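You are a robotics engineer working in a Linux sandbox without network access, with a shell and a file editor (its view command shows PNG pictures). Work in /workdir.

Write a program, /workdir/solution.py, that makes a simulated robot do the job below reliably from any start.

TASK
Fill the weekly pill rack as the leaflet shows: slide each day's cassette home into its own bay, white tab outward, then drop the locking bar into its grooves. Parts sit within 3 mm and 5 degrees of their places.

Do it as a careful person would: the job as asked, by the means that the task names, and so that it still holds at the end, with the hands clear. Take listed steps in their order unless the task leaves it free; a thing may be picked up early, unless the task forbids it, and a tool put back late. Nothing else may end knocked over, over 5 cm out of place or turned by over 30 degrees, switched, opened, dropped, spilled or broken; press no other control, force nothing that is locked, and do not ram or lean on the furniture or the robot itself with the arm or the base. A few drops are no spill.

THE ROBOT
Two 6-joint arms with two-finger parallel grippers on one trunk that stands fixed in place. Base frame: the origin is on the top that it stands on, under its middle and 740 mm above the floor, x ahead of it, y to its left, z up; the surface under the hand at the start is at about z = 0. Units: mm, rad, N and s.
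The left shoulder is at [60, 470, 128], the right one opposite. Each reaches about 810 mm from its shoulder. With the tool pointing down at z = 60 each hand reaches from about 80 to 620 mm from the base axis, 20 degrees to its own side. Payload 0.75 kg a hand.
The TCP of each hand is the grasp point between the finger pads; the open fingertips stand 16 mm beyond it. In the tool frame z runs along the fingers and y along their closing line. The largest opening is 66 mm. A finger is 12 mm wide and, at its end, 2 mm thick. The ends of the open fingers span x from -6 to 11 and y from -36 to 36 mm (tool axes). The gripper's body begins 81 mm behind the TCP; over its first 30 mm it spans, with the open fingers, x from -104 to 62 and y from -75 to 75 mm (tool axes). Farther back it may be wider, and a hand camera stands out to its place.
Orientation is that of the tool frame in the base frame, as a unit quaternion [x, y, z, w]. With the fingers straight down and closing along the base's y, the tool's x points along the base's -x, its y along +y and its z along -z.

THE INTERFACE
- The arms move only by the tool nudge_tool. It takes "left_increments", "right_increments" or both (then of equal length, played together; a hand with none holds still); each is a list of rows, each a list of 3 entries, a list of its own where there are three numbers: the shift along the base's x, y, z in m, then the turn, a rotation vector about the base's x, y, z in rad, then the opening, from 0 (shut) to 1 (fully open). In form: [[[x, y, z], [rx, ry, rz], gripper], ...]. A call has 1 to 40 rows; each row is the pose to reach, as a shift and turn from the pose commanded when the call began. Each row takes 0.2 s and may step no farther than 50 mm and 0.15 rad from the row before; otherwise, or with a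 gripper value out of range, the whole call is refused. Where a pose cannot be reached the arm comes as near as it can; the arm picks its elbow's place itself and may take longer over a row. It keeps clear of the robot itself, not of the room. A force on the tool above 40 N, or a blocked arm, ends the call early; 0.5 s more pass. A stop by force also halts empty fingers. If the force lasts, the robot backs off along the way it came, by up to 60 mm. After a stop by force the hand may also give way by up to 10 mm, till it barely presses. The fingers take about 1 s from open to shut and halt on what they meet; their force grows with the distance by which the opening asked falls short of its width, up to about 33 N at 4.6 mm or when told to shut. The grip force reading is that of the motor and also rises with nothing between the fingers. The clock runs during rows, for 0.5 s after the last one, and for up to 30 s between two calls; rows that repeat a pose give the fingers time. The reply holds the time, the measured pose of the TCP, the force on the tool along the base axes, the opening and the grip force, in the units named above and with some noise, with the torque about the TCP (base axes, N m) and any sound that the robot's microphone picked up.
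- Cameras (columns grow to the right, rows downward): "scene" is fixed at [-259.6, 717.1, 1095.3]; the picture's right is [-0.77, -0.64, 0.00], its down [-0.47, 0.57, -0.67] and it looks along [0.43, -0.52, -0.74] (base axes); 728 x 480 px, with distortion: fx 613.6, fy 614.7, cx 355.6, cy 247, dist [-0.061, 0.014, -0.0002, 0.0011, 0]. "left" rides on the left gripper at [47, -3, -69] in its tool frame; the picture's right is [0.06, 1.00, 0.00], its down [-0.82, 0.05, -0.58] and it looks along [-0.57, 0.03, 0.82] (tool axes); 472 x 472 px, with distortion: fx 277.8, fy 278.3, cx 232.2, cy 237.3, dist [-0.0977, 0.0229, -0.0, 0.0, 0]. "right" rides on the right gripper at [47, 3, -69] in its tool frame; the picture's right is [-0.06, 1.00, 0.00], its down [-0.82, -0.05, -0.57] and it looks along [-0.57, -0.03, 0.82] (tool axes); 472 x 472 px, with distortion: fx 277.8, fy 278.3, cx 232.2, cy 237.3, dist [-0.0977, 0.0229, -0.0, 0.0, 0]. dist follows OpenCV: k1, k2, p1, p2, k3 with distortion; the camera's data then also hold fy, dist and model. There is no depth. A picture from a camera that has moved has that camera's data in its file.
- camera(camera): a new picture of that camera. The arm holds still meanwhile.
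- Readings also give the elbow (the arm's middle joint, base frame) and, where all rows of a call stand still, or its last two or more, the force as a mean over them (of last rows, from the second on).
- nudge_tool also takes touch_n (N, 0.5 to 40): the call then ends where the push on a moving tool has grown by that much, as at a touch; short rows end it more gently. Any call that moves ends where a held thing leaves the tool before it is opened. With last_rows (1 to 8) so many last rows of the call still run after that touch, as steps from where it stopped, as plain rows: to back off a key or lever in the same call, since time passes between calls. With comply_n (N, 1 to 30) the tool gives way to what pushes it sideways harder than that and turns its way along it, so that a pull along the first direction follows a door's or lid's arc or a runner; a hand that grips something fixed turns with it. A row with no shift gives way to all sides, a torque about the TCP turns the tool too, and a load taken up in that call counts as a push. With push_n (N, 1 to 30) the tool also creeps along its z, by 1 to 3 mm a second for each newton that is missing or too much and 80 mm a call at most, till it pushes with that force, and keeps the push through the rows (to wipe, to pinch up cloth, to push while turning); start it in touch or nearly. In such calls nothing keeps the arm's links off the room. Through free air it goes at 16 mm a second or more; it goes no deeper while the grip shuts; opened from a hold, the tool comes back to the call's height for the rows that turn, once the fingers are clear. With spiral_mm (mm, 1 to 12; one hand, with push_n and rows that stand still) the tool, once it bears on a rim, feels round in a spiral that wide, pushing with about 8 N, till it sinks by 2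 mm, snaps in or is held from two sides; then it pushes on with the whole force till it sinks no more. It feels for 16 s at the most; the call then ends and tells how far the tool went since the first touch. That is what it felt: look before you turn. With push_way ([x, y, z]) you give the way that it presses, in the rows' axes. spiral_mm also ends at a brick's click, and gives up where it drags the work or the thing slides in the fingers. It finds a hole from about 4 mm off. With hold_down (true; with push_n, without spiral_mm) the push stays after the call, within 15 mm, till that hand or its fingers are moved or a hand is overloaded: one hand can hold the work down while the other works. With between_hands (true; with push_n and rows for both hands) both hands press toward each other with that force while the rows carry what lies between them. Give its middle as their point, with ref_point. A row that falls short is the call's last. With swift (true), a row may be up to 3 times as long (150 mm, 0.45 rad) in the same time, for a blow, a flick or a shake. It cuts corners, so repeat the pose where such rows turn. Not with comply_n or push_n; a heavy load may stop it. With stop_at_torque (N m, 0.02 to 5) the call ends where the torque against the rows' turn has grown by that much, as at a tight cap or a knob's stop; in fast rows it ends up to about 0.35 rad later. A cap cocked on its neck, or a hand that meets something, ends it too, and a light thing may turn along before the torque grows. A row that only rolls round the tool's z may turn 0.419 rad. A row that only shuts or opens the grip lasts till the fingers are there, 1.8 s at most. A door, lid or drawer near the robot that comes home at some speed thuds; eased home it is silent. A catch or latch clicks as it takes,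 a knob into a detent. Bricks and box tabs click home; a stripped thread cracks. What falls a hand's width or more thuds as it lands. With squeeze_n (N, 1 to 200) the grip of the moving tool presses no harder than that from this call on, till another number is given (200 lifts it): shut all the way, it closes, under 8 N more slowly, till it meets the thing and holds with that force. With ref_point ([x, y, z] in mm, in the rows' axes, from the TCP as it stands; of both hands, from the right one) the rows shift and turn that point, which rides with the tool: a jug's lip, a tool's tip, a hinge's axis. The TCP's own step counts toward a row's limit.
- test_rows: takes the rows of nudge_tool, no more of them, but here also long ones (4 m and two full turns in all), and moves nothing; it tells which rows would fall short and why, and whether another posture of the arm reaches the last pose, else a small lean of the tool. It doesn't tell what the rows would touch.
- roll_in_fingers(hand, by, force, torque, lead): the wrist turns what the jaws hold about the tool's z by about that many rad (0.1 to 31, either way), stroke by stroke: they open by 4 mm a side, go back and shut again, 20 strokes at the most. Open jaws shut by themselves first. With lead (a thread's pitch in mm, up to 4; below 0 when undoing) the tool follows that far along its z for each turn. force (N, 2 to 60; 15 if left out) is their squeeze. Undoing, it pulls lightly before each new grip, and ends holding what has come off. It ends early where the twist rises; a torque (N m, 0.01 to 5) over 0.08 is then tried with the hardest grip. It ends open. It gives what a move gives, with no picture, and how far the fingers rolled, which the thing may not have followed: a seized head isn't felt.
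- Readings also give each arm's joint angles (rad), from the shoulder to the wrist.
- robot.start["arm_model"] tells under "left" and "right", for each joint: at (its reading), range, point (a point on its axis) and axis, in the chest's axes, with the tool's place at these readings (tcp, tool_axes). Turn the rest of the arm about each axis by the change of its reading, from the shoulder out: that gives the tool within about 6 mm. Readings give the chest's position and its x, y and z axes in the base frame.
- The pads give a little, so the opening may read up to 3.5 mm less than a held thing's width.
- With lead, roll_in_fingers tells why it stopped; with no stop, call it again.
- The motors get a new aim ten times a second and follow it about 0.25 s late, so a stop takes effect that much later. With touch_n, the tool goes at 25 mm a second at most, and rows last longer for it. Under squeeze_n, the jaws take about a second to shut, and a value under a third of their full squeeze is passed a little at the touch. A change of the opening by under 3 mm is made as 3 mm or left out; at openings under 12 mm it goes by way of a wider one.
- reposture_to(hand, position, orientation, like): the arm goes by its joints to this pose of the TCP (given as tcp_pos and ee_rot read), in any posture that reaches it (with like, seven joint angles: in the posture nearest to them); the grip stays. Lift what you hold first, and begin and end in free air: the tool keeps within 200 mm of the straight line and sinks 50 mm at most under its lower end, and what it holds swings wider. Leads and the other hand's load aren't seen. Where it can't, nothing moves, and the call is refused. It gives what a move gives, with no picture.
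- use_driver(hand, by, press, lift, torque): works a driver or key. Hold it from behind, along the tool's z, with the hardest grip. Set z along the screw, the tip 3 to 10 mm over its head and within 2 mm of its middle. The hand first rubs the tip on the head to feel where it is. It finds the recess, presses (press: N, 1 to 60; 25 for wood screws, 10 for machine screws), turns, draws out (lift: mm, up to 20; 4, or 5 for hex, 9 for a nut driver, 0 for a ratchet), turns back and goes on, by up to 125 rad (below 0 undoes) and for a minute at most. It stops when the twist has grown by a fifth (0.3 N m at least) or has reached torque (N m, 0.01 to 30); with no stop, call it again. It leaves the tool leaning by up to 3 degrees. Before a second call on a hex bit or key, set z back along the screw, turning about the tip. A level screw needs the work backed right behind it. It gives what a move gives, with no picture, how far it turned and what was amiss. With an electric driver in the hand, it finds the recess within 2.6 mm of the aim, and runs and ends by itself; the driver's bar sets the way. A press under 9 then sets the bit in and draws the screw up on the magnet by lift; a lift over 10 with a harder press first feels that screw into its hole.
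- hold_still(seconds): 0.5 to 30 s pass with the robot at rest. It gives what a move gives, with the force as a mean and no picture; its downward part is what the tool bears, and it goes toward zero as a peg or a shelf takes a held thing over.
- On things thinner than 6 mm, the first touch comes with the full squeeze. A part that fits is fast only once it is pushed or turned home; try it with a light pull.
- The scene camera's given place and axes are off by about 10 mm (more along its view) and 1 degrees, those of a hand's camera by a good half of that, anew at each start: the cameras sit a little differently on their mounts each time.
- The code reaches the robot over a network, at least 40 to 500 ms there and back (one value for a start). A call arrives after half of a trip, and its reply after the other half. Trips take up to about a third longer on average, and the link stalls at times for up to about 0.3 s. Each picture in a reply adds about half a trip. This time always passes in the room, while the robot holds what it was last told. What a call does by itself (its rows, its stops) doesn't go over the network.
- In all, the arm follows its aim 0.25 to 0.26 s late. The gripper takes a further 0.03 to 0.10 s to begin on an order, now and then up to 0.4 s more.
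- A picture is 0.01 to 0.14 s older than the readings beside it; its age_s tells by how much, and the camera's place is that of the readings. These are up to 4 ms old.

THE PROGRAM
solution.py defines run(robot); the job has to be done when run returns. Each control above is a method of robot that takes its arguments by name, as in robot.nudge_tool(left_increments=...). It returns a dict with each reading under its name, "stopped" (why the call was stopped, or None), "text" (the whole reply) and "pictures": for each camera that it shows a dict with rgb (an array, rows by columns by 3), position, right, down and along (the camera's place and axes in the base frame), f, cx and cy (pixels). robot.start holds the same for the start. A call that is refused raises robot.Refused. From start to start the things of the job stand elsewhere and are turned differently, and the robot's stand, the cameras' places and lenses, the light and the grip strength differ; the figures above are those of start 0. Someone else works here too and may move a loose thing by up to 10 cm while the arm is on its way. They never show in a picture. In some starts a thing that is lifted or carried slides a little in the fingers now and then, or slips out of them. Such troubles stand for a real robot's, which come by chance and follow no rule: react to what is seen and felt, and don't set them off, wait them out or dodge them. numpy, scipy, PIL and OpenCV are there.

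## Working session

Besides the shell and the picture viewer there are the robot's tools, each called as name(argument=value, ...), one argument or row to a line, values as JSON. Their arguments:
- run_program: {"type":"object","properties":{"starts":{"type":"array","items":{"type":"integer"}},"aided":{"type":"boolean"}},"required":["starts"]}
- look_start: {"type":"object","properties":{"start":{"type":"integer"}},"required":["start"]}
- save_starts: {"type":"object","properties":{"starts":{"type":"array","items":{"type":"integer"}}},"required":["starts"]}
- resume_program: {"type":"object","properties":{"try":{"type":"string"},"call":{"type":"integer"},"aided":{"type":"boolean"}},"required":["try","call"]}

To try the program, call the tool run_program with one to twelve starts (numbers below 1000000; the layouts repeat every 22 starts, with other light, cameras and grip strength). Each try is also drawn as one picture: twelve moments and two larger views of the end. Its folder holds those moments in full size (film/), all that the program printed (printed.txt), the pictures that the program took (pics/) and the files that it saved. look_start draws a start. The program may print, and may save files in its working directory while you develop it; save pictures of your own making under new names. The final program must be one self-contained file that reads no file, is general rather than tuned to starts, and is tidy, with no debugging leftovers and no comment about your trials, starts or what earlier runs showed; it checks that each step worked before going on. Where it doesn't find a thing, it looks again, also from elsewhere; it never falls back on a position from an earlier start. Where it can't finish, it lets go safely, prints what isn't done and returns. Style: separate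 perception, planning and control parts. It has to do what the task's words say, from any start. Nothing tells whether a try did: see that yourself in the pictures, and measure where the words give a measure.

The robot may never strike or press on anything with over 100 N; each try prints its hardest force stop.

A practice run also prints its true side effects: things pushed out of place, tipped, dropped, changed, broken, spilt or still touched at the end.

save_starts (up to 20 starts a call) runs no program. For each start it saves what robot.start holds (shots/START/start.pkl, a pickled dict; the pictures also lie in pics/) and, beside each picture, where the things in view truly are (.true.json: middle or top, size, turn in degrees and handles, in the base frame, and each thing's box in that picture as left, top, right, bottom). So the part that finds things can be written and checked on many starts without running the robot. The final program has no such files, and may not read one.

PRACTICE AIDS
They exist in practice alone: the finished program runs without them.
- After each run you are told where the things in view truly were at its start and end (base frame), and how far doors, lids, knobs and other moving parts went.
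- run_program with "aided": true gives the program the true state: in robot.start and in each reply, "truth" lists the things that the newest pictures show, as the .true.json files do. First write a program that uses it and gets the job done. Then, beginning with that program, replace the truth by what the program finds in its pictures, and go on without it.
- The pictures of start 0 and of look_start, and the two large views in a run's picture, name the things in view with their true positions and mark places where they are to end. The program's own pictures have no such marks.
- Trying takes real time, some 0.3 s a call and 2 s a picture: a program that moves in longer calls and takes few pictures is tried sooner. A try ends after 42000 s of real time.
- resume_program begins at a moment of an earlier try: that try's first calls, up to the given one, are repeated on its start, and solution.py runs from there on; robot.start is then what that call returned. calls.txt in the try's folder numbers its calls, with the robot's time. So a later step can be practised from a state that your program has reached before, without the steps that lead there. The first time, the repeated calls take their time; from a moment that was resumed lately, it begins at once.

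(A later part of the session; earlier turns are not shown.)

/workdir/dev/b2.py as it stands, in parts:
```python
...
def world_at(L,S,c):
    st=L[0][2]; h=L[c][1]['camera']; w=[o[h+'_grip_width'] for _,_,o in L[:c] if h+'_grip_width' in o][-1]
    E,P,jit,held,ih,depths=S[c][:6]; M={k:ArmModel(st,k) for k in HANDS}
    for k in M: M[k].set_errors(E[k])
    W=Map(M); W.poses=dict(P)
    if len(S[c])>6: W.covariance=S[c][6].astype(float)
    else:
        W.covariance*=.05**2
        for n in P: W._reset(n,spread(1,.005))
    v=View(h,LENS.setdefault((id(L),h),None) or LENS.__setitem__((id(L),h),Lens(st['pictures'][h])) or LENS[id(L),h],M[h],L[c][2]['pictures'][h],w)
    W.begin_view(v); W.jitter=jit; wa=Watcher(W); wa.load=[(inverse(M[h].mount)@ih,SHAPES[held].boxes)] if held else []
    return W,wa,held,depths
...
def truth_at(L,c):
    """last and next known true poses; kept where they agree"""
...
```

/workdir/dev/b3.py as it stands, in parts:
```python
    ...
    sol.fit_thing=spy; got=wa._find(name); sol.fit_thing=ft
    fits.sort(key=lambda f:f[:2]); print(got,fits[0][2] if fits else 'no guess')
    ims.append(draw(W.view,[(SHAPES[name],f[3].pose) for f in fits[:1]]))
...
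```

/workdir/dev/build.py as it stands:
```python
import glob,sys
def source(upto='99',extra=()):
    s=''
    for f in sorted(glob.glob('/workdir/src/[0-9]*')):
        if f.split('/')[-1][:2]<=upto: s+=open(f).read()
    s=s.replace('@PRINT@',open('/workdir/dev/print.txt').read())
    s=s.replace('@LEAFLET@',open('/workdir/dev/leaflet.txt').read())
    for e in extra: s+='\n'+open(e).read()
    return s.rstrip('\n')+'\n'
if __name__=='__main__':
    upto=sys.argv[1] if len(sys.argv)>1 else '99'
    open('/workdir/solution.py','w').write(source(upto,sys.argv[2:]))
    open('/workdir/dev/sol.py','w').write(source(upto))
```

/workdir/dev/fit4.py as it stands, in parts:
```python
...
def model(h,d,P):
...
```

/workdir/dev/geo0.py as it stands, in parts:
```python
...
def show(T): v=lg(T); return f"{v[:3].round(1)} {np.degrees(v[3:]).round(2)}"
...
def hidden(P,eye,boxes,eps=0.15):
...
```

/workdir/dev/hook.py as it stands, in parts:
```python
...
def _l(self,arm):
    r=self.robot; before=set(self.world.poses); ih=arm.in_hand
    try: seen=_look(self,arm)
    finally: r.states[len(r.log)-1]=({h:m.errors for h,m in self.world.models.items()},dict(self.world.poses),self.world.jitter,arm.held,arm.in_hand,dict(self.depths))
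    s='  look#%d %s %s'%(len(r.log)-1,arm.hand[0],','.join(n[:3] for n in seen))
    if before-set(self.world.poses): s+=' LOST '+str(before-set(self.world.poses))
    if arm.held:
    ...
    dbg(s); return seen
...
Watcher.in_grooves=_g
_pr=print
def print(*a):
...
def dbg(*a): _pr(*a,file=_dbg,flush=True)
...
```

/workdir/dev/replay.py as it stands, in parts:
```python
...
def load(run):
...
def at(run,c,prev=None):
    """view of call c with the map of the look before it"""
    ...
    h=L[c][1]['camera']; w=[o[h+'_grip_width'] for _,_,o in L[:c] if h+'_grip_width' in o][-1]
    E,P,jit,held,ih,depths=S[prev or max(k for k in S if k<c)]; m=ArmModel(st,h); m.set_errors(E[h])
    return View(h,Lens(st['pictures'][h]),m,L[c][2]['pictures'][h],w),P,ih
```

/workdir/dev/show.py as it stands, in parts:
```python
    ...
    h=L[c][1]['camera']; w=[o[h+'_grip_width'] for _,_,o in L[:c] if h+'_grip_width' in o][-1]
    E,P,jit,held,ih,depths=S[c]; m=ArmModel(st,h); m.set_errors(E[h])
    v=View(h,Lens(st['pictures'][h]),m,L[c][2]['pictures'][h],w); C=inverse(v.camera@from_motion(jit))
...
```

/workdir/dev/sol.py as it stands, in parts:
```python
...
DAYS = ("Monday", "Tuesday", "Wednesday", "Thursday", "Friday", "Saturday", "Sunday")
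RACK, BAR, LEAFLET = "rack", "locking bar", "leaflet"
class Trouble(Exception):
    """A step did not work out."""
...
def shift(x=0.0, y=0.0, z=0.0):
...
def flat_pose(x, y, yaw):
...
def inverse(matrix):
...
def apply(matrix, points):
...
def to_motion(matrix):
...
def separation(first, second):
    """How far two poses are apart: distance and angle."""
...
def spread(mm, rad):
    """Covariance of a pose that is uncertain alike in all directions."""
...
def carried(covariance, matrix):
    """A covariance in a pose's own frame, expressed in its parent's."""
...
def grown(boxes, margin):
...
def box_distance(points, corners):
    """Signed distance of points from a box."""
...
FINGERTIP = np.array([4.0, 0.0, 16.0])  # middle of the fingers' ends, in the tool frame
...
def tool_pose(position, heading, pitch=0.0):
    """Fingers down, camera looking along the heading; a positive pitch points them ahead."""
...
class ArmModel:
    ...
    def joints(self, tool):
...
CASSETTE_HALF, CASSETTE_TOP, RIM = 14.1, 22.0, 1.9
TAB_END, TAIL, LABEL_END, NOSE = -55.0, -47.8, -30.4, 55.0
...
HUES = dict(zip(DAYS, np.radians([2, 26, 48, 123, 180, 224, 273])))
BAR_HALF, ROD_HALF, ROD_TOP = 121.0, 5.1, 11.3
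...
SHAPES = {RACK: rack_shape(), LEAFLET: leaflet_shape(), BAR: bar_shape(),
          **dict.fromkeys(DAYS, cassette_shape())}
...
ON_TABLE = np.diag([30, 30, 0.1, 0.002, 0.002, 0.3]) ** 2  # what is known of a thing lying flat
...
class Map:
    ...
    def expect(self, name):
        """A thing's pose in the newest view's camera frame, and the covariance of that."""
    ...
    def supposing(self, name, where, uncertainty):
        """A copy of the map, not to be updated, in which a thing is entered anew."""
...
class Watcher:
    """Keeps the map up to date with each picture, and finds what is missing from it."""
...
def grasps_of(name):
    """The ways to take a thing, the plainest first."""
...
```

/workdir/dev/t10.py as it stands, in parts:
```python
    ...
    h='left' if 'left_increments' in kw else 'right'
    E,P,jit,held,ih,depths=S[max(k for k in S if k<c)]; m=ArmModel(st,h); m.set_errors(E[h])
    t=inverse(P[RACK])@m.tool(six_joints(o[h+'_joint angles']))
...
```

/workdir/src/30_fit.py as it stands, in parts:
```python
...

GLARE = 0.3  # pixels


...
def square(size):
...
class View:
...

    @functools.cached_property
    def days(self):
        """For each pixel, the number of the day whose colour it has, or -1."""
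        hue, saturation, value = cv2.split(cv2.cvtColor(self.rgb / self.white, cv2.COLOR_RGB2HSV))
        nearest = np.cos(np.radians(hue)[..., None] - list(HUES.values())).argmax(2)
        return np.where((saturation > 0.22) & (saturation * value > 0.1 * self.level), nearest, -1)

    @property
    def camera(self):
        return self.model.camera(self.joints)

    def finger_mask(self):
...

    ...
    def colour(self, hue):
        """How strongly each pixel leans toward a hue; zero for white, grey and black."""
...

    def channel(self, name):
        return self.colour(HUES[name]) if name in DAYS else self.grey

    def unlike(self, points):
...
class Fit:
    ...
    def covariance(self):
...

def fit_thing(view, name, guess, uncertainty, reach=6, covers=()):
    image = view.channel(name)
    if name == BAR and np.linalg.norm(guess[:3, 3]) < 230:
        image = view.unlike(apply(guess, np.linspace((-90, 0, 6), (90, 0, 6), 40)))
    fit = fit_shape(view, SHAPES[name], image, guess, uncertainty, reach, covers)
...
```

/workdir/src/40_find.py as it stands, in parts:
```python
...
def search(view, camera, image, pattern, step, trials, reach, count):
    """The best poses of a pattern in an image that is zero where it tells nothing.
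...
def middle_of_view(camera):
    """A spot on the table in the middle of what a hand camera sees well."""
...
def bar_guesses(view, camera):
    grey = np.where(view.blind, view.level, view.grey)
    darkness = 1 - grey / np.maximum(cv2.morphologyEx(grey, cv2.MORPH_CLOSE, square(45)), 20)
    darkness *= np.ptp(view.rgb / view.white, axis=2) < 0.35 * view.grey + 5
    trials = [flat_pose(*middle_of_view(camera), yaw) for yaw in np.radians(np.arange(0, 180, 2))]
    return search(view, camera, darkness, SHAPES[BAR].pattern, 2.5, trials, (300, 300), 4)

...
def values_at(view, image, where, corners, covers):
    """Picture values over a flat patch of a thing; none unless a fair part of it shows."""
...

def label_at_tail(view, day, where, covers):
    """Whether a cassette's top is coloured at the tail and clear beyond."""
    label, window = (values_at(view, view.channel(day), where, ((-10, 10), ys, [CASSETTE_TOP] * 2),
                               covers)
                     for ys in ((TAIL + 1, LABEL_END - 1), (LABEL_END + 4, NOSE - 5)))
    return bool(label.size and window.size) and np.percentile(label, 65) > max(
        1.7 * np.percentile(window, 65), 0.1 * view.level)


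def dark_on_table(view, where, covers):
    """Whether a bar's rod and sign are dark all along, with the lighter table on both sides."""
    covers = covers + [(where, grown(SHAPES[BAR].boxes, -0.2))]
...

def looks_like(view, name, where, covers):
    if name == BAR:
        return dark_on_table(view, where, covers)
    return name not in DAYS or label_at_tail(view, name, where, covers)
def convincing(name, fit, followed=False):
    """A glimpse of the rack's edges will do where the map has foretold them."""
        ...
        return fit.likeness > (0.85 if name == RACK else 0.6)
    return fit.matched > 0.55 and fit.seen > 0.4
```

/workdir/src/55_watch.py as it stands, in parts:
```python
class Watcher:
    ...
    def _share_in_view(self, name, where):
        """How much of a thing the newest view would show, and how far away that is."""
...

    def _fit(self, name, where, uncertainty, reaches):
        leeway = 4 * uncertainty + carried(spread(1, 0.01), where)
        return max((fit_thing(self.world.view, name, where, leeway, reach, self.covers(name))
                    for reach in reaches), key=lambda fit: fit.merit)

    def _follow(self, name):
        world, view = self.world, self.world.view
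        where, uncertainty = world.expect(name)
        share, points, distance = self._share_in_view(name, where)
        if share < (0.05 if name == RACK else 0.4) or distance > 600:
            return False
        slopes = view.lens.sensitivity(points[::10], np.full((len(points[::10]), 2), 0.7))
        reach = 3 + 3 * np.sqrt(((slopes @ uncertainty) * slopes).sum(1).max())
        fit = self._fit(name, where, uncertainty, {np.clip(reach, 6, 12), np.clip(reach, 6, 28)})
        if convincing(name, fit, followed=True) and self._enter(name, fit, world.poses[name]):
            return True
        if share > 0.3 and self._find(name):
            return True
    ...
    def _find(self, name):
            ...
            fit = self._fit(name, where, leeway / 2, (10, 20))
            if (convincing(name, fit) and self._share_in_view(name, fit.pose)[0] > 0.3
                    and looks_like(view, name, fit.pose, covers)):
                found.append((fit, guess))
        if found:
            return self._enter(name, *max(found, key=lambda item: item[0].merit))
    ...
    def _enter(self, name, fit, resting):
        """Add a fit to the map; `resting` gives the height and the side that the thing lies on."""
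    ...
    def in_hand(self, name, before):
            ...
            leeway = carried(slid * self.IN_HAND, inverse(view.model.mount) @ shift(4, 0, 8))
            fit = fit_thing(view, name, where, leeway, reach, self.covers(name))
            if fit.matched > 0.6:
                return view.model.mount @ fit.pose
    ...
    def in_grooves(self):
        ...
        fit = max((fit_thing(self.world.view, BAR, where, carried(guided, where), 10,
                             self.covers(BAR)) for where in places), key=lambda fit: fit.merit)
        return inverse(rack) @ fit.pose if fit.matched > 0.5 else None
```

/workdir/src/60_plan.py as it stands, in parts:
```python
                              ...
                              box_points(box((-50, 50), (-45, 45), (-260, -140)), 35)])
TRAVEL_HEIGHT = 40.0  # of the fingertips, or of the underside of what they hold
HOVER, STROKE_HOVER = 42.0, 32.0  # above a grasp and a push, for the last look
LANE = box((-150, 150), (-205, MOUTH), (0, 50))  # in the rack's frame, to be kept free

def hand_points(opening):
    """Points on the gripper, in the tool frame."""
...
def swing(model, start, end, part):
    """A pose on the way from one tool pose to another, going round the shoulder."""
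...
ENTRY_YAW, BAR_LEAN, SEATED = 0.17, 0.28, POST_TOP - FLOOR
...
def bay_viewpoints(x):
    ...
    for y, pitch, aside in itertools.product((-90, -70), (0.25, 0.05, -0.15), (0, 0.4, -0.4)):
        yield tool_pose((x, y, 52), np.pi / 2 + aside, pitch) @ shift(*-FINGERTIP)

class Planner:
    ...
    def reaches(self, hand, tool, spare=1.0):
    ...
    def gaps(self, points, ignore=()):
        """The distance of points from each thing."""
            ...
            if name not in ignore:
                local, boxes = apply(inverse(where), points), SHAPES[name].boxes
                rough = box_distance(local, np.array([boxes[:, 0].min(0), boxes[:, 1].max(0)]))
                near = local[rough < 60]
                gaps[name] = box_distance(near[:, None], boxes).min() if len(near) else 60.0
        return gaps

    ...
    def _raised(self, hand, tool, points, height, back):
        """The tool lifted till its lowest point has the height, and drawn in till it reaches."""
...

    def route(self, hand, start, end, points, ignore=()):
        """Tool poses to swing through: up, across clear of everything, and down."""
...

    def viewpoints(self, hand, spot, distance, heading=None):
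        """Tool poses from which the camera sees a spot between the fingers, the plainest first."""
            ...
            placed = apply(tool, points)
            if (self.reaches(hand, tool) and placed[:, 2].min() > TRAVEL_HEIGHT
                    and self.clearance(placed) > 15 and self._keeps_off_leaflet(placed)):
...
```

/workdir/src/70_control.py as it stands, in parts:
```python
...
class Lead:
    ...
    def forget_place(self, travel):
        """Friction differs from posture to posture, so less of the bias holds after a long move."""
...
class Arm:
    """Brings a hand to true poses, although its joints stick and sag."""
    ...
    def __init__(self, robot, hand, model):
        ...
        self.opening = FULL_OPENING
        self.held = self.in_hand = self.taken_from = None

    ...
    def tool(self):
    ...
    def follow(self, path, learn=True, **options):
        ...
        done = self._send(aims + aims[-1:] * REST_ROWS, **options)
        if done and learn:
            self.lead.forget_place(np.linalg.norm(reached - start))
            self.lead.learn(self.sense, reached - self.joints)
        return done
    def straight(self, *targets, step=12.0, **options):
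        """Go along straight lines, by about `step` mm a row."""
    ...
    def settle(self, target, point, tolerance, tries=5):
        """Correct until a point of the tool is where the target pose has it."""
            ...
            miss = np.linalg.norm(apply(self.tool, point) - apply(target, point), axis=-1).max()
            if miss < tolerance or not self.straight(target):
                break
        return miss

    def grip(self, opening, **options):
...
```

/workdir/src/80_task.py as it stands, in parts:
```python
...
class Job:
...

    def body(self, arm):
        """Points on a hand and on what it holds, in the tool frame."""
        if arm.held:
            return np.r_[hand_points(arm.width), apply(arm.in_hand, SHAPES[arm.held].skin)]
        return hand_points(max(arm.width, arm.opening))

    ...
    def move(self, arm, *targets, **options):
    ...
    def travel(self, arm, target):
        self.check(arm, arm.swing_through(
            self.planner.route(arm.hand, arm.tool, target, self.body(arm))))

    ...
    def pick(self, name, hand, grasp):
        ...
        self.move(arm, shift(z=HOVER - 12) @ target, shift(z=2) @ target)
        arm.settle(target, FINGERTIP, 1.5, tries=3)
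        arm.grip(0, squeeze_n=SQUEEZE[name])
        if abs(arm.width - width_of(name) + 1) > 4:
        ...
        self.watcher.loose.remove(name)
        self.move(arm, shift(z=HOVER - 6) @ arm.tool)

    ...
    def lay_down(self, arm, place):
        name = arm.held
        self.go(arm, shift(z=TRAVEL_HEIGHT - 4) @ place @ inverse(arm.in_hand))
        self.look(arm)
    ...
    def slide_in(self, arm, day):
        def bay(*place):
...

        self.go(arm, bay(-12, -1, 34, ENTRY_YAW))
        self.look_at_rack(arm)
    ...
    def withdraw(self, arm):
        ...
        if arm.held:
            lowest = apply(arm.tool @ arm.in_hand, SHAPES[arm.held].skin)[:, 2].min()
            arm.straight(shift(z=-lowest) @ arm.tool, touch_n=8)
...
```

View /workdir/v/a.png

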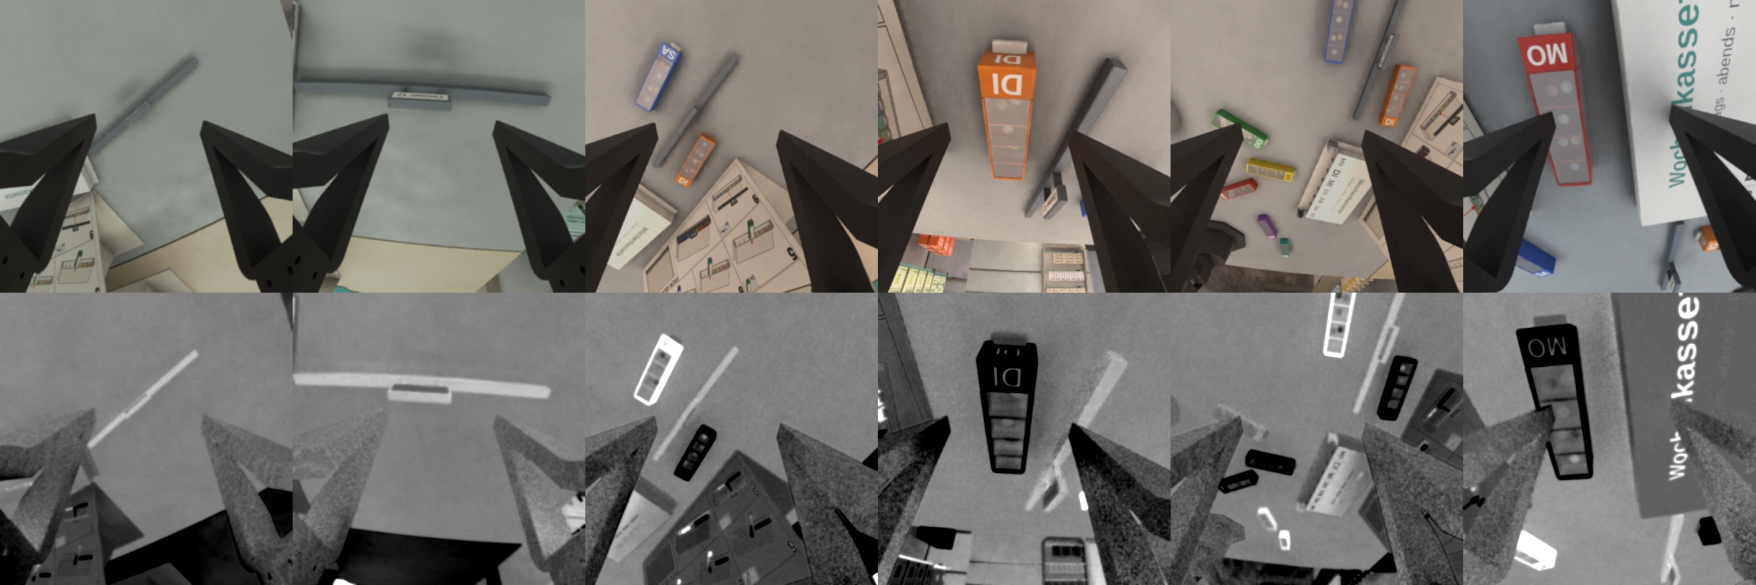

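View /workdir/v/b.png

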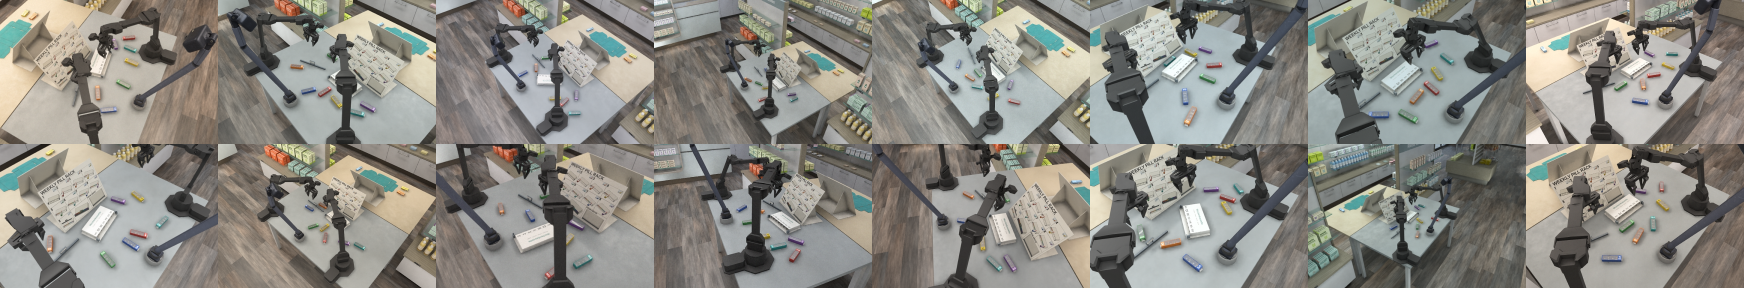

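```bash
cd /workdir && python - <<'E'
p='src/30_fit.py'; s=open(p).read()
s=s.replace('''    def channel(self, name):
        return self.colour(HUES[name]) if name in DAYS else self.grey
''','''    @functools.cached_property
    def warmth(self):
        """Red less blue, whatever the shade; the grey bar is cooler than the grey table."""
        rgb = cv2.GaussianBlur(self.rgb / self.white, (0, 0), 0.6)
        return np.clip((rgb[..., 0] - rgb[..., 2]) / (rgb.mean(2) + 5), -0.3, 0.3)

    def channel(self, name):
        if name == BAR:
            return 2 * self.level * self.warmth
        return self.colour(HUES[name]) if name in DAYS else self.grey
''')
s=s.replace('''def fit_thing(view, name, guess, uncertainty, reach=6, covers=()):
    image = view.channel(name)
    if name == BAR and np.linalg.norm(guess[:3, 3]) < 230:
''','''def fit_thing(view, name, guess, uncertainty, reach=6, covers=(), on_table=True):
    image = view.channel(name)
    if name == BAR and not on_table:
''')
open(p,'w').write(s)
p='src/55_watch.py'; s=open(p).read()
s=s.replace("fit = fit_thing(view, name, where, leeway, reach, self.covers(name))\n            if fit.matched > 0.6:","fit = fit_thing(view, name, where, leeway, reach, self.covers(name), on_table=False)\n            if fit.matched > 0.6:")
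s=s.replace('''                             self.covers(BAR)) for where in places), key=lambda fit: fit.merit)''','''                             self.covers(BAR), on_table=False) for where in places),
                  key=lambda fit: fit.merit)''')
open(p,'w').write(s)
p='src/40_find.py'; s=open(p).read()
a=s.index('    grey = np.where(view.blind'); b=s.index('    trials = [flat_pose(*middle_of_view(camera), yaw) for yaw in np.radians(np.arange(0, 180, 2))]')
s=s[:a]+'''    coded = np.round(128 + 400 * np.where(view.blind, 0, view.warmth)).astype(np.uint8)
    coolness = np.clip((cv2.medianBlur(coded, 81) - np.float32(coded)) / 100, 0, 0.3)
    coolness *= cv2.dilate(np.uint8(view.days >= 0), square(7)) == 0
'''+s[b:]
s=s.replace("search(view, camera, darkness, SHAPES[BAR].pattern","search(view, camera, coolness, SHAPES[BAR].pattern")
a=s.index('def dark_on_table'); b=s.index('def looks_like')
s=s[:a]+'''def cool_on_table(view, where, covers):
    """Whether a bar's rod is cooler all along than what is on both sides of it, and no lighter."""
    covers = covers + [(where, grown(SHAPES[BAR].boxes, -0.2))]
    lines = [((-115, 115), (y, y), (z, z)) for y, z in ((0, ROD_TOP), (-22, 0), (22, 0))]
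    rod, *sides = (values_at(view, view.warmth, where, line, covers) for line in lines)
    if not all(values.size for values in (rod, *sides)):
        return False
    shade, *around = (np.median(values_at(view, view.grey, where, line, covers)) for line in lines)
    return (np.percentile(rod, 80) < min(map(np.median, sides)) - 0.02 and np.median(rod) > -0.29
            and shade < 1.05 * max(around))


'''+s[b:]
s=s.replace('return dark_on_table(','return cool_on_table(')
open(p,'w').write(s)
E
python dev/build.py 99 dev/rec.py dev/hook.py && cd dev && time python b2.py loc 015.0 015.2 013.0 012.0 015.3 011.0 010.0 009.1 008.1
```

```text
015.0 16/18 59s BAD42lo(30,1.0) 492lo(1.0,449) 672lo(1.0,448)
015.2 12/14 39s 178lo(1.0,179) 428lo(0.9,129)
013.0 4/4 42s 
012.0 1/1 8s 
015.3 1/1 2s 
011.0 0/0 0s 
010.0 0/0 5s 
009.1 2/2 3s 
008.1 0/0 1s 
real	1m22.436s
user	2m42.559s
sys	0m0.619s
```

```bash
cd /workdir/dev && python b3.py loc 015.0 42 492 672; cp ../v/a.png ../v/b.png; python b3.py loc 015.2 178 428; python - <<'E'
import cv2,numpy as np
cv2.imwrite('/workdir/v/a.png',np.hstack([cv2.imread('/workdir/v/b.png'),cv2.imread('/workdir/v/a.png')]))
E
cat t12.py | cut -c1-200
```

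```text
True 42 r10 [44 -2  0  1  0  6] [35 -4  2  4  5 19] 0.94 0.57 True
False 492 r20 [ 0 -3  0 -1  1 14] [1 2 0 4 2 5] 1.00 0.58 False
False 672 r10 [ 0 -1  0 -1  1 13] [ 0  4 -1  2 -2  2] 1.00 0.55 False
False 178 r10 [10 -2  0  4  1  1] [-1 -2 -1  8 -3  3] 0.96 0.39 True
False 428 r20 [-9  2  0  5  0 -6] [-9  2 -1  9  1 -8] 0.95 0.46 True
from replay import *
run=sys.argv[1]; L,S=load(run); ims=[]
np.set_printoptions(formatter={'float':lambda x:'%5.1f'%x})
cs=[c for c in S if S[c][3]==BAR][:int(sys.argv[2])]
g0=inverse(grasps_of(BAR)[0].held)
for c in cs:
    v,P,ih=at(run,c,c); out=[]
    for k in (1,25):
        g=inverse(v.model.mount)@g0
        f=fit_thing(v,BAR,g,carried(k*Watcher.IN_HAND,inverse(v.model.mount)@shift(4,0,8)),6)
        out.append('%.2f %s'%(f.matched,to_motion(inverse(g)@f.pose)*[1,1,1,1e3,1e3,1e3]))
    print(c,L[c][1]['tag'][:4],*out)
    if c in (351,425,353): ims.append(draw(v,[(SHAPES[BAR],f.pose)],3)[480:820])
cv2.imwrite('/workdir/v/a.png',np.vstack([i[::-1,::-1] for i in ims]))
```

View /workdir/v/a.png

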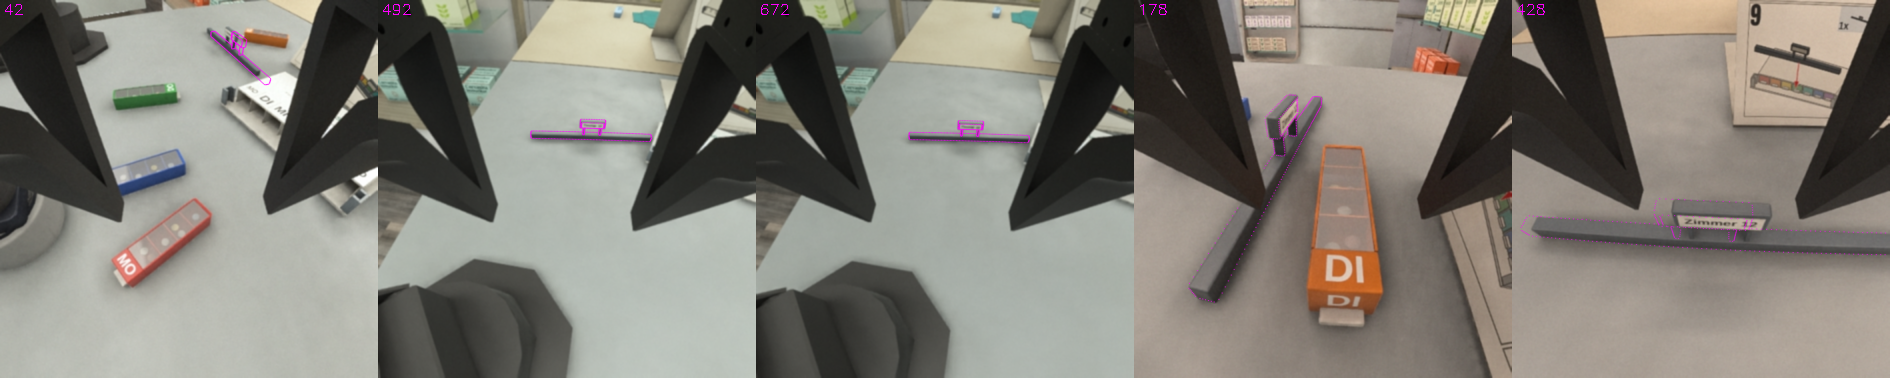

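```bash
cd /workdir && python - <<'E'
p='src/55_watch.py'; s=open(p).read()
s=s.replace('''        leeway = 4 * uncertainty + carried(spread(1, 0.01), where)
        return max((fit_thing(self.world.view, name, where, leeway, reach, self.covers(name))
                    for reach in reaches), key=lambda fit: fit.merit)
''','''        leeway = 4 * uncertainty + carried(spread(1, 0.01), where)

        def best(starts, reaches):
            return max((fit_thing(self.world.view, name, start, leeway, reach, self.covers(name))
                        for start in starts for reach in reaches), key=lambda fit: fit.merit)

        fit = best([where], reaches)
        if name == BAR and fit.matched > 0.3:  # most of its edges also fit when it is off lengthwise
            fit = best([fit.pose @ shift(x) for x in (0, -8, 8, -18, 18, -32, 32)], [10])
        return fit
''')
open(p,'w').write(s)
p='src/30_fit.py'; s=open(p).read()
s=s.replace("return 2 * self.level * self.warmth","return 2 * self.level * self.warmth + MIX * self.grey").replace("GLARE = 0.3  # pixels","GLARE = 0.3  # pixels\nMIX = 0.4")
open(p,'w').write(s)
E
python dev/build.py 99 dev/rec.py dev/hook.py && cd dev && cat > t15.py <<'E'
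from b2 import *
np.set_printoptions(formatter={'float':lambda x:'%4.0f'%x})
for run,cs in (('015.0',(440,492,514,616,436)),('015.2',(28,54,82,178,428)),('013.0',(616,664))):
    L,S=load(run)
    for c in cs:
        W,wa,held,depths=world_at(L,S,c); T=truth_at(L,c); tr=W.poses[RACK]@inverse(T[RACK])@T[BAR]; s='%s %d'%(run,c)
        for sol.MIX in (0,.3,.6,1.2):
            where,U=W.supposing(BAR,tr@shift(3,2),ON_TABLE/50).expect(BAR); f=wa._fit(BAR,where,U,(10,20))
            s+=' | %.2f %s'%(f.matched,(to_motion(inverse(tr)@W.camera()@f.pose)*[1,1,1,1e3,1e3,1e3])[[0,1,2,3,5]])
        print(s)
E
python t15.py
```

```text
015.0 440 | 0.84 [  -0    2   -0   12   -4] | 0.92 [  -0    2   -0   17   -1] | 0.92 [  -0    2   -0   15    1] | 0.91 [  -0    2   -0   13    1]
015.0 492 | 0.58 [   1    4   -1    7    2] | 0.89 [   0    3   -1   14    4] | 0.87 [   0    3   -1   11    3] | 0.89 [   0    3   -1    9    3]
015.0 514 | 0.82 [   0    2    1    6    0] | 0.80 [  -0    1   -0   -6   -0] | 0.77 [  -1    1   -1  -10   -1] | 0.71 [  -1    1   -1  -12   -3]
015.0 616 | 0.72 [   0    2    0    9    0] | 0.83 [   0    2   -0    6    2] | 0.86 [  -0    2   -1    6    2] | 0.89 [  -0    2   -1    5    3]
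015.0 436 | 0.72 [  -0    2   -0    4    1] | 0.87 [  -1    2   -1    3    1] | 0.88 [  -1    2   -1    3    2] | 0.89 [  -1    2   -1    2    2]
015.2 28 | 0.67 [  -1    3   -1    5   -6] | 0.92 [  -0    2    1   21  -12] | 0.93 [  -0    2    0   20  -11] | 0.94 [  -0    2    1   19  -11]
015.2 54 | 0.70 [  -0    2    1    4  -10] | 0.82 [  -0    2   -0   13  -10] | 0.85 [  -0    2   -0   12  -10] | 0.89 [  -0    2    0   12  -10]
015.2 82 | 0.78 [   0    2   -1   -2  -13] | 0.80 [  -0    2   -1   12  -14] | 0.72 [  -0    2   -1   18  -14] | 0.56 [   0    2   -1   -8  -16]
015.2 178 | 0.44 [  -4   -3   -2    9   -1] | 0.73 [  -0   -2   -1    5   -3] | 0.84 [  -0   -1   -1    2   -2] | 0.90 [  -0   -2   -1    2   -3]
015.2 428 | 0.61 [  -1    2    0   12   -8] | 0.87 [  -1    2   -0    4   -7] | 0.91 [  -1    2   -0    4   -7] | 0.93 [  -1    2   -0    5   -7]
013.0 616 | 0.76 [  -0    1   -0    5    4] | 0.84 [  -0    1   -0    2    4] | 0.88 [  -0    1   -0    2    4] | 0.91 [  -0    1   -0    3    4]
013.0 664 | 0.78 [   0    2   -0    6   -9] | 0.88 [   0    2   -0    3   -9] | 0.90 [   0    2   -0    3   -9] | 0.90 [   0    2   -0    3   -9]
```

```bash
cd /workdir && python - <<'E'
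p='src/30_fit.py'; s=open(p).read()
s=s.replace(" + MIX * self.grey"," + 0.5 * self.grey").replace("\nMIX = 0.4","")
open(p,'w').write(s)
p='src/40_find.py'; s=open(p).read()
s=s.replace('''    covers = covers + [(where, grown(SHAPES[BAR].boxes, -0.2))]
    lines = [((-115, 115), (y, y), (z, z)) for y, z in ((0, ROD_TOP), (-22, 0), (22, 0))]''','''    lines = [((-115, 115), (y, y), (z, z)) for y, z in ((0, ROD_TOP / 2), (-24, 0), (24, 0))]''')
s=s.replace("    return fit.matched > 0.55 and fit.seen > 0.4","    return fit.matched > (0.65 if name == BAR else 0.55) and fit.seen > 0.4")
open(p,'w').write(s)
E
python dev/build.py 99 dev/rec.py dev/hook.py && cd dev && cat > t12.py <<'E'
from replay import *
run=sys.argv[1]; L,S=load(run)
np.set_printoptions(formatter={'float':lambda x:'%5.1f'%x})
g0=inverse(grasps_of(BAR)[0].held)
for c in [c for c in S if S[c][3]==BAR][:8]:
    v,P,ih=at(run,c,c); out=[]
    for t in (False,True):
        g=inverse(v.model.mount)@g0
        f=fit_thing(v,BAR,g,carried(25*Watcher.IN_HAND,inverse(v.model.mount)@shift(4,0,8)),6,(),t)
        out.append('%.2f %s'%(f.matched,to_motion(inverse(g)@f.pose)*[1,1,1,1e3,1e3,1e3]))
    print(c,L[c][1]['tag'][:4],*out)
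E
python t12.py 015.2; python t12.py 013.0; python b2.py loc 015.0 015.2 013.0 012.0 015.3 009.1; python b2.py day 015.0 015.2 013.0 015.3 009.1 011.0
```

```text
436 lay_ 0.60 [ -0.7  -2.1  -1.2 -61.6  10.4   2.8] 0.56 [  0.2  -2.5   0.8 -74.7 -18.8  -9.8]
451 seat 0.54 [ -0.0   0.7   1.0  51.5  -1.4   1.5] 0.51 [  1.2   0.1  -1.3  -1.9 -11.1  -1.7]
458 seat 0.53 [ -0.1   0.8   0.3  48.8  -1.8  -0.0] 0.47 [ -0.0  -0.2  -0.1  -2.1   1.8   2.0]
461 seat 0.53 [ -0.0   0.7   0.5  50.0  -3.8   0.3] 0.48 [ -0.1  -0.3   0.3   1.6   2.0   2.4]
463 seat 0.56 [ -0.2   0.6   0.2  40.1   4.3   2.6] 0.51 [ -0.2  -0.3  -0.2   3.5   0.6   1.9]
351 seat 0.87 [ -0.2   0.6  -0.4   3.9   0.2   0.6] 0.56 [ -0.1   1.2  -1.8  -6.1   1.2   0.2]
353 lay_ 0.81 [  1.1   0.6  -0.3   2.2 -10.7  -4.1] 0.91 [ -0.0   0.8  -0.4   0.4  -0.7   0.3]
368 seat 0.86 [ -0.3   1.1  -1.1  -1.6   6.3   4.3] 0.68 [  0.3   1.2  -1.1  -5.6  -6.5  -2.6]
370 lay_ 0.79 [  0.9   0.8  -0.1   3.1  -9.3  -2.3] 0.91 [ -0.0   1.0  -0.1   1.8  -0.9   1.5]
384 seat 0.90 [ -0.5   1.5  -0.7   5.9  14.8   7.8] 0.63 [  0.4   1.4  -0.8  -3.6 -11.8  -7.0]
386 lay_ 0.79 [  0.2   1.6  -0.6   7.4 -10.4  -4.0] 0.89 [  0.1   1.5   0.1   8.9  -6.0  -1.8]
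402 seat 0.86 [ -0.3   0.2  -1.4   2.3   0.7  -5.0] 0.66 [ -0.2   0.8  -2.6  -6.0   3.2  -3.9]
404 lay_ 0.62 [ -0.2  -0.9  -2.7 -38.3  -3.3  -1.8] 0.89 [  0.1  -0.0  -3.8  -0.0  -7.4  -2.6]
015.0 18/18 87s 
015.2 14/14 66s BAD73lo(31,0.3)
013.0 4/4 52s 
012.0 1/1 13s 
015.3 1/1 4s 
009.1 2/2 6s 
015.0 35/35 35s BAD159Su(5,0.6)
015.2 82/83 45s BAD32Fr(18,1.0) BAD73Sa(12,0.9) 80Th(0.7,316) BAD80Fr(19,1.0) BAD88Su(22,0.7) BAD110Fr(20,1.0) BAD136Th(6,0.6)
013.0 21/21 35s 
015.3 11/11 5s BAD21Sa(1,0.7)
009.1 13/14 6s BAD19Fr(8,1.0)
011.0 2/2 1s 
```

```bash
cd /workdir/dev && sed -i 's/fits.sort(key=lambda f:f\[:2\]);/fits.sort(key=lambda f:(f[:2] if not got else np.abs(W.camera()@f[3].pose-W.poses[name])[:2,:2].sum()));/' b3.py && python b3.py Fri 015.2 32 80 110; cp ../v/a.png ../v/b.png; python b3.py Sun 015.2 88; python - <<'E'
import cv2,numpy as np
cv2.imwrite('/workdir/v/a.png',np.hstack([cv2.imread('/workdir/v/b.png'),cv2.imread('/workdir/v/a.png')]))
E
```

```text
True 32 r10 [   -3    28     0     1     1 -3097] [   -5    25     3     1   -15 -3134] 0.63 0.58 True
True 80 r20 [  -1   24    0   -2   -1 3081] [   0   23    0   -2   -4 3097] 0.44 0.74 True
True 110 r10 [   -3    55     0     4     1 -3097] [  -4   44   10   -4   22 3109] 0.82 0.76 True
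True 88 r20 [  -1   23    0   -3    0 3081] [   -2    24     0     3    -1 -3132] 0.70 0.62 True
```

View /workdir/v/a.png

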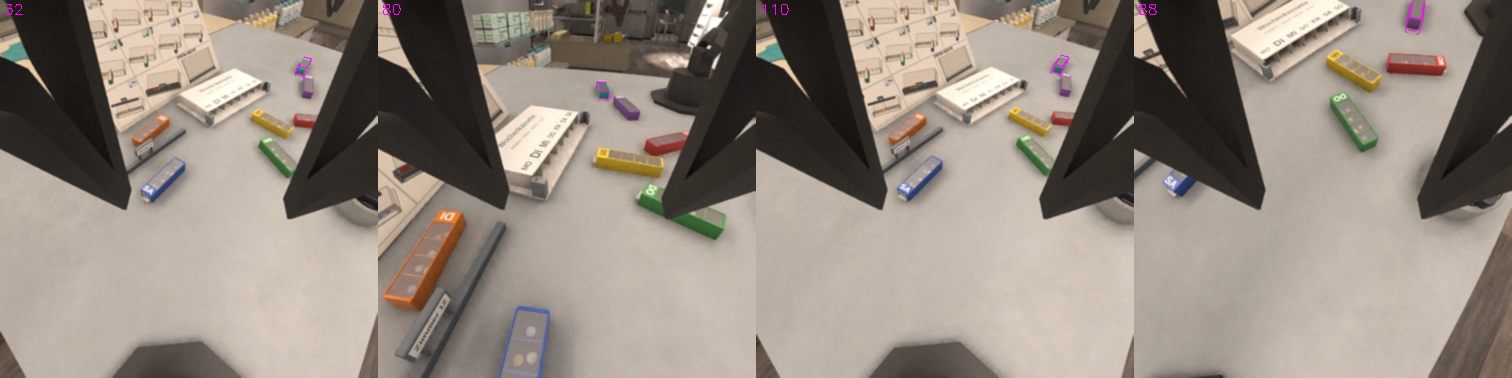

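```bash
cd /workdir && python - <<'E'
def sub(p,*pairs):
    s=open(p).read()
    for a,b in pairs:
        assert s.count(a)==1,(p,a,s.count(a))
        s=s.replace(a,b)
    open(p,'w').write(s)
def between(p,a,b,new):
    s=open(p).read(); i=s.index(a); j=s.index(b,i); open(p,'w').write(s[:i]+new+s[j:])
open('dev/ed.py','w').write('''def sub(p,*pairs):
    p='/workdir/'+p; s=open(p).read()
    for a,b in pairs:
        assert s.count(a)==1,(p,a,s.count(a))
        s=s.replace(a,b)
    open(p,'w').write(s)
def between(p,a,b,new):
    p='/workdir/'+p; s=open(p).read(); i=s.index(a); j=s.index(b,i) if b else len(s); open(p,'w').write(s[:i]+new+s[j:])
''')
sub('src/20_models.in',('''    @functools.cached_property
    def skin(self):''','''    @functools.cached_property
    def bounds(self):
        return np.array([self.boxes[:, 0].min(0), self.boxes[:, 1].max(0)])

    @functools.cached_property
    def skin(self):'''))
sub('src/30_fit.py',('covers=(), on_table=True):','covers=(), plain_ground=True):'),('if name == BAR and not on_table:','if name == BAR and not plain_ground:'))
sub('src/55_watch.py',
('''            fit = fit_thing(view, name, where, leeway, reach, self.covers(name), on_table=False)
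''','''            fit = max((fit_thing(view, name, where, leeway, reach, self.covers(name), plain_ground)
                       for plain_ground in {True, name != BAR}), key=lambda fit: fit.merit)
'''),
('on_table=False) for where','plain_ground=False) for where'),
('''        if convincing(name, fit, followed=True) and self._enter(name, fit, world.poses[name]):
            return True
''','''        if (convincing(name, fit, followed=True)
                and not (name in DAYS and self._clear(name, where)
                         and label_at_tail(view, name, fit.pose, self.covers(name)) is False)
                and self._enter(name, fit, world.poses[name])):
            return True
'''),
('''    def _fit(self''','''    def _clear(self, name, where):
        """Whether the newest view is near and steep enough to tell a thing by."""
        share, _, distance = self._share_in_view(name, where)
        if SHAPES[name].printed:
            return share > 0.3
        return share > 0.45 and distance < min(500, 2.2 * self.world.camera()[2, 3])

    def _fit(self'''),
('''            if (convincing(name, fit) and self._share_in_view(name, fit.pose)[0] > 0.3
                    and looks_like(view, name, fit.pose, covers)):
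                found.append((fit, guess))
''','''            if convincing(name, fit) and looks_like(view, name, fit.pose, covers):
                if self._clear(name, fit.pose):
                    found.append((fit, guess))
                elif name not in DAYS:
                    self.hints.setdefault(name, []).append((camera @ fit.pose)[:2, 3])
'''))
between('src/40_find.py','def label_at_tail','def cool_on_table','''def label_at_tail(view, day, where, covers):
    """Whether a cassette's top is coloured at the tail and clear beyond; None if it is hidden."""
    label, window = (values_at(view, view.channel(day), where, ((-10, 10), ys, [CASSETTE_TOP] * 2),
                               covers)
                     for ys in ((TAIL + 1, LABEL_END - 1), (LABEL_END + 4, NOSE - 5)))
    if not (label.size and window.size):
        return None
    return bool(np.percentile(label, 65) > max(1.7 * np.percentile(window, 65), 0.1 * view.level))


''')
sub('src/60_plan.py',
('''TRAVEL_HEIGHT = 40.0  # of the fingertips, or of the underside of what they hold
HOVER, STROKE_HOVER = 42.0, 32.0  # above a grasp and a push, for the last look
''','''CARRY_HEIGHT, TRAVEL_HEIGHT = 42.0, 64.0  # of a load's underside, and of empty fingertips
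HOVER, STROKE_HOVER = 54.0, 40.0  # above a grasp and a push, for the last look
'''),
("yield tool_pose((x, y, 52),","yield tool_pose((x, y, 58),"),
('''                local, boxes = apply(inverse(where), points), SHAPES[name].boxes
                rough = box_distance(local, np.array([boxes[:, 0].min(0), boxes[:, 1].max(0)]))
                near = local[rough < 60]
                gaps[name] = box_distance(near[:, None], boxes).min() if len(near) else 60.0
''','''                local, shape = apply(inverse(where), points), SHAPES[name]
                near = local[box_distance(local, shape.bounds) < 60]
                gaps[name] = box_distance(near[:, None], shape.boxes).min() if len(near) else 60.0
'''),
("placed[:, 2].min() > TRAVEL_HEIGHT","placed[:, 2].min() > HOVER"))
between('src/60_plan.py','    def route(self','    def viewpoints(self','''    def _way(self, hand, vias):
        return [swing(self.models[hand], a, b, part) for a, b in zip(vias, vias[1:])
                for part in np.linspace(0, 1, 2 + int(separation(a, b) @ (1 / 12, 10)))]

    def _detours(self, hand, start, end, load):
        """Poses to pass through so that a load is mostly over the bare table, the best first."""
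        def cost(middle):
            way = self._way(hand, [start, *middle, end])
            below = np.array([apply(p, load) for p in way]) * (1, 1, 0) + 3 * Z
            over = sum((box_distance(apply(inverse(where), below), SHAPES[name].bounds) < 10).mean(1)
                       for name, where in self.world.poses.items())
            return np.sum(1 + 25 * over)

        halfway = swing(self.models[hand], start, end, 0.5)
        vias = [shift(x, y) @ halfway for x, y in itertools.product(range(-200, 201, 50), repeat=2)]
        return sorted([()] + [(via,) for via in vias if self.reaches(hand, via)], key=cost)[:4]

    def route(self, hand, start, end, points, load=None):
        """Tool poses to swing through: up, across clear of everything, and down."""
        ends = [self.gaps(apply(p, points)) for p in (start, end)]
        heights, tries = (TRAVEL_HEIGHT, 90, 140, 200), []
        if load is not None:
            tries += itertools.product([18], self._detours(hand, start, end, load[::7]), [0],
                                       (CARRY_HEIGHT, 52, TRAVEL_HEIGHT))
        tries += itertools.product((18, 8), [()], (0, 70, 140), heights)
        for margin, middle, back, height in tries:
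            stops = [(start, 0), (start, back), *((via, 0) for via in middle), (end, back), (end, 0)]
            vias = [self._raised(hand, p, points, height, b) for p, b in stops]
            needed = {name: min(margin, ends[0][name] - 2, ends[1][name] - 2)
                      if name in ("robot", LEAFLET) else margin for name in ends[0]}
            if all(via is not None for via in vias) and all(
                    self.models[hand].joints(p) is not None
                    and all(gap > needed[name] for name, gap in self.gaps(apply(p, points)).items())
                    for p in self._way(hand, vias)):
                return vias + [end]
        raise Trouble(f"no free way for the {hand} hand")

''')
sub('src/70_control.py',
('''        if done and learn:
            self.lead.forget_place(np.linalg.norm(reached - start))
''','''        self.held_back = np.linalg.norm((self.tool - self.model.tool(reached))[:3, 3]) > 9
        self.lead.forget_place(np.linalg.norm(reached - start))
        if done and learn and not self.held_back:
'''),
('''        self.held = self.in_hand''','''        self.held_back = False  # whether something kept the last move far from its end
        self.held = self.in_hand'''),
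('''            if miss < tolerance or not self.straight(target):
                break
        return miss
''','''            if miss < tolerance or not self.straight(target) or self.held_back:
                return
'''))
sub('src/80_task.py',
('''    def body(self, arm):
        """Points on a hand and on what it holds, in the tool frame."""
        if arm.held:
            return np.r_[hand_points(arm.width), apply(arm.in_hand, SHAPES[arm.held].skin)]
''','''    def load(self, arm):
        return apply(arm.in_hand, SHAPES[arm.held].skin) if arm.held else None

    def body(self, arm):
        """Points on a hand and on what it holds, in the tool frame."""
        if arm.held:
            return np.r_[hand_points(arm.width), self.load(arm)]
'''),
("self.planner.route(arm.hand, arm.tool, target, self.body(arm))))","self.planner.route(arm.hand, arm.tool, target, self.body(arm), self.load(arm))))"),
('''        arm.settle(target, FINGERTIP, 1.5, tries=3)
''','''        if not arm.held_back:
            arm.settle(target, FINGERTIP, 1.5, tries=3)
        if arm.held_back:
            self.doubted.add(name)
            raise Trouble(f"the fingers met something above the {name}")
'''),
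("self.move(arm, shift(z=HOVER - 6) @ arm.tool)","self.move(arm, shift(z=CARRY_HEIGHT - 6) @ arm.tool)"),
("shift(z=TRAVEL_HEIGHT - 4) @ place","shift(z=CARRY_HEIGHT) @ place"),
("bay(-12, -1, 34, ENTRY_YAW)","bay(-12, -1, 40, ENTRY_YAW)"),
("lowest = apply(arm.tool @ arm.in_hand, SHAPES[arm.held].skin)[:, 2].min()","lowest = apply(arm.tool, self.load(arm))[:, 2].min()"),
)
sub('dev/hook.py',("arm.in_hand,dict(self.depths))","arm.in_hand,dict(self.depths),self.world.covariance.astype('f4'))"))
sub('dev/hook.py',("_pr=print",'''_st=Arm.swing_through
def _s(self,vias):
    r=_st(self,vias); e=to_motion(self.tool@inverse(vias[-1])); m=(self.tool-vias[-1])[:3,3]
    dbg('  swing',self.hand[0],len(vias),'z',round(max(v[2,3] for v in vias[:-1])),'miss',m.round(1),(e[3:]*1e3).round()); return r
Arm.swing_through=_s
_pr=print'''))
for f in ('dev/show.py','dev/t10.py','dev/replay.py'):
    s=open(f).read().replace('depths=S[c];','depths=S[c][:6];').replace('depths=S[max(k for k in S if k<c)];','depths=S[max(k for k in S if k<c)][:6];').replace('depths=S[prev or max(k for k in S if k<c)];','depths=S[prev or max(k for k in S if k<c)][:6];'); open(f,'w').write(s)
E
python dev/build.py 99 dev/rec.py dev/hook.py && python -c "import solution"
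```

```text
(no output)
```

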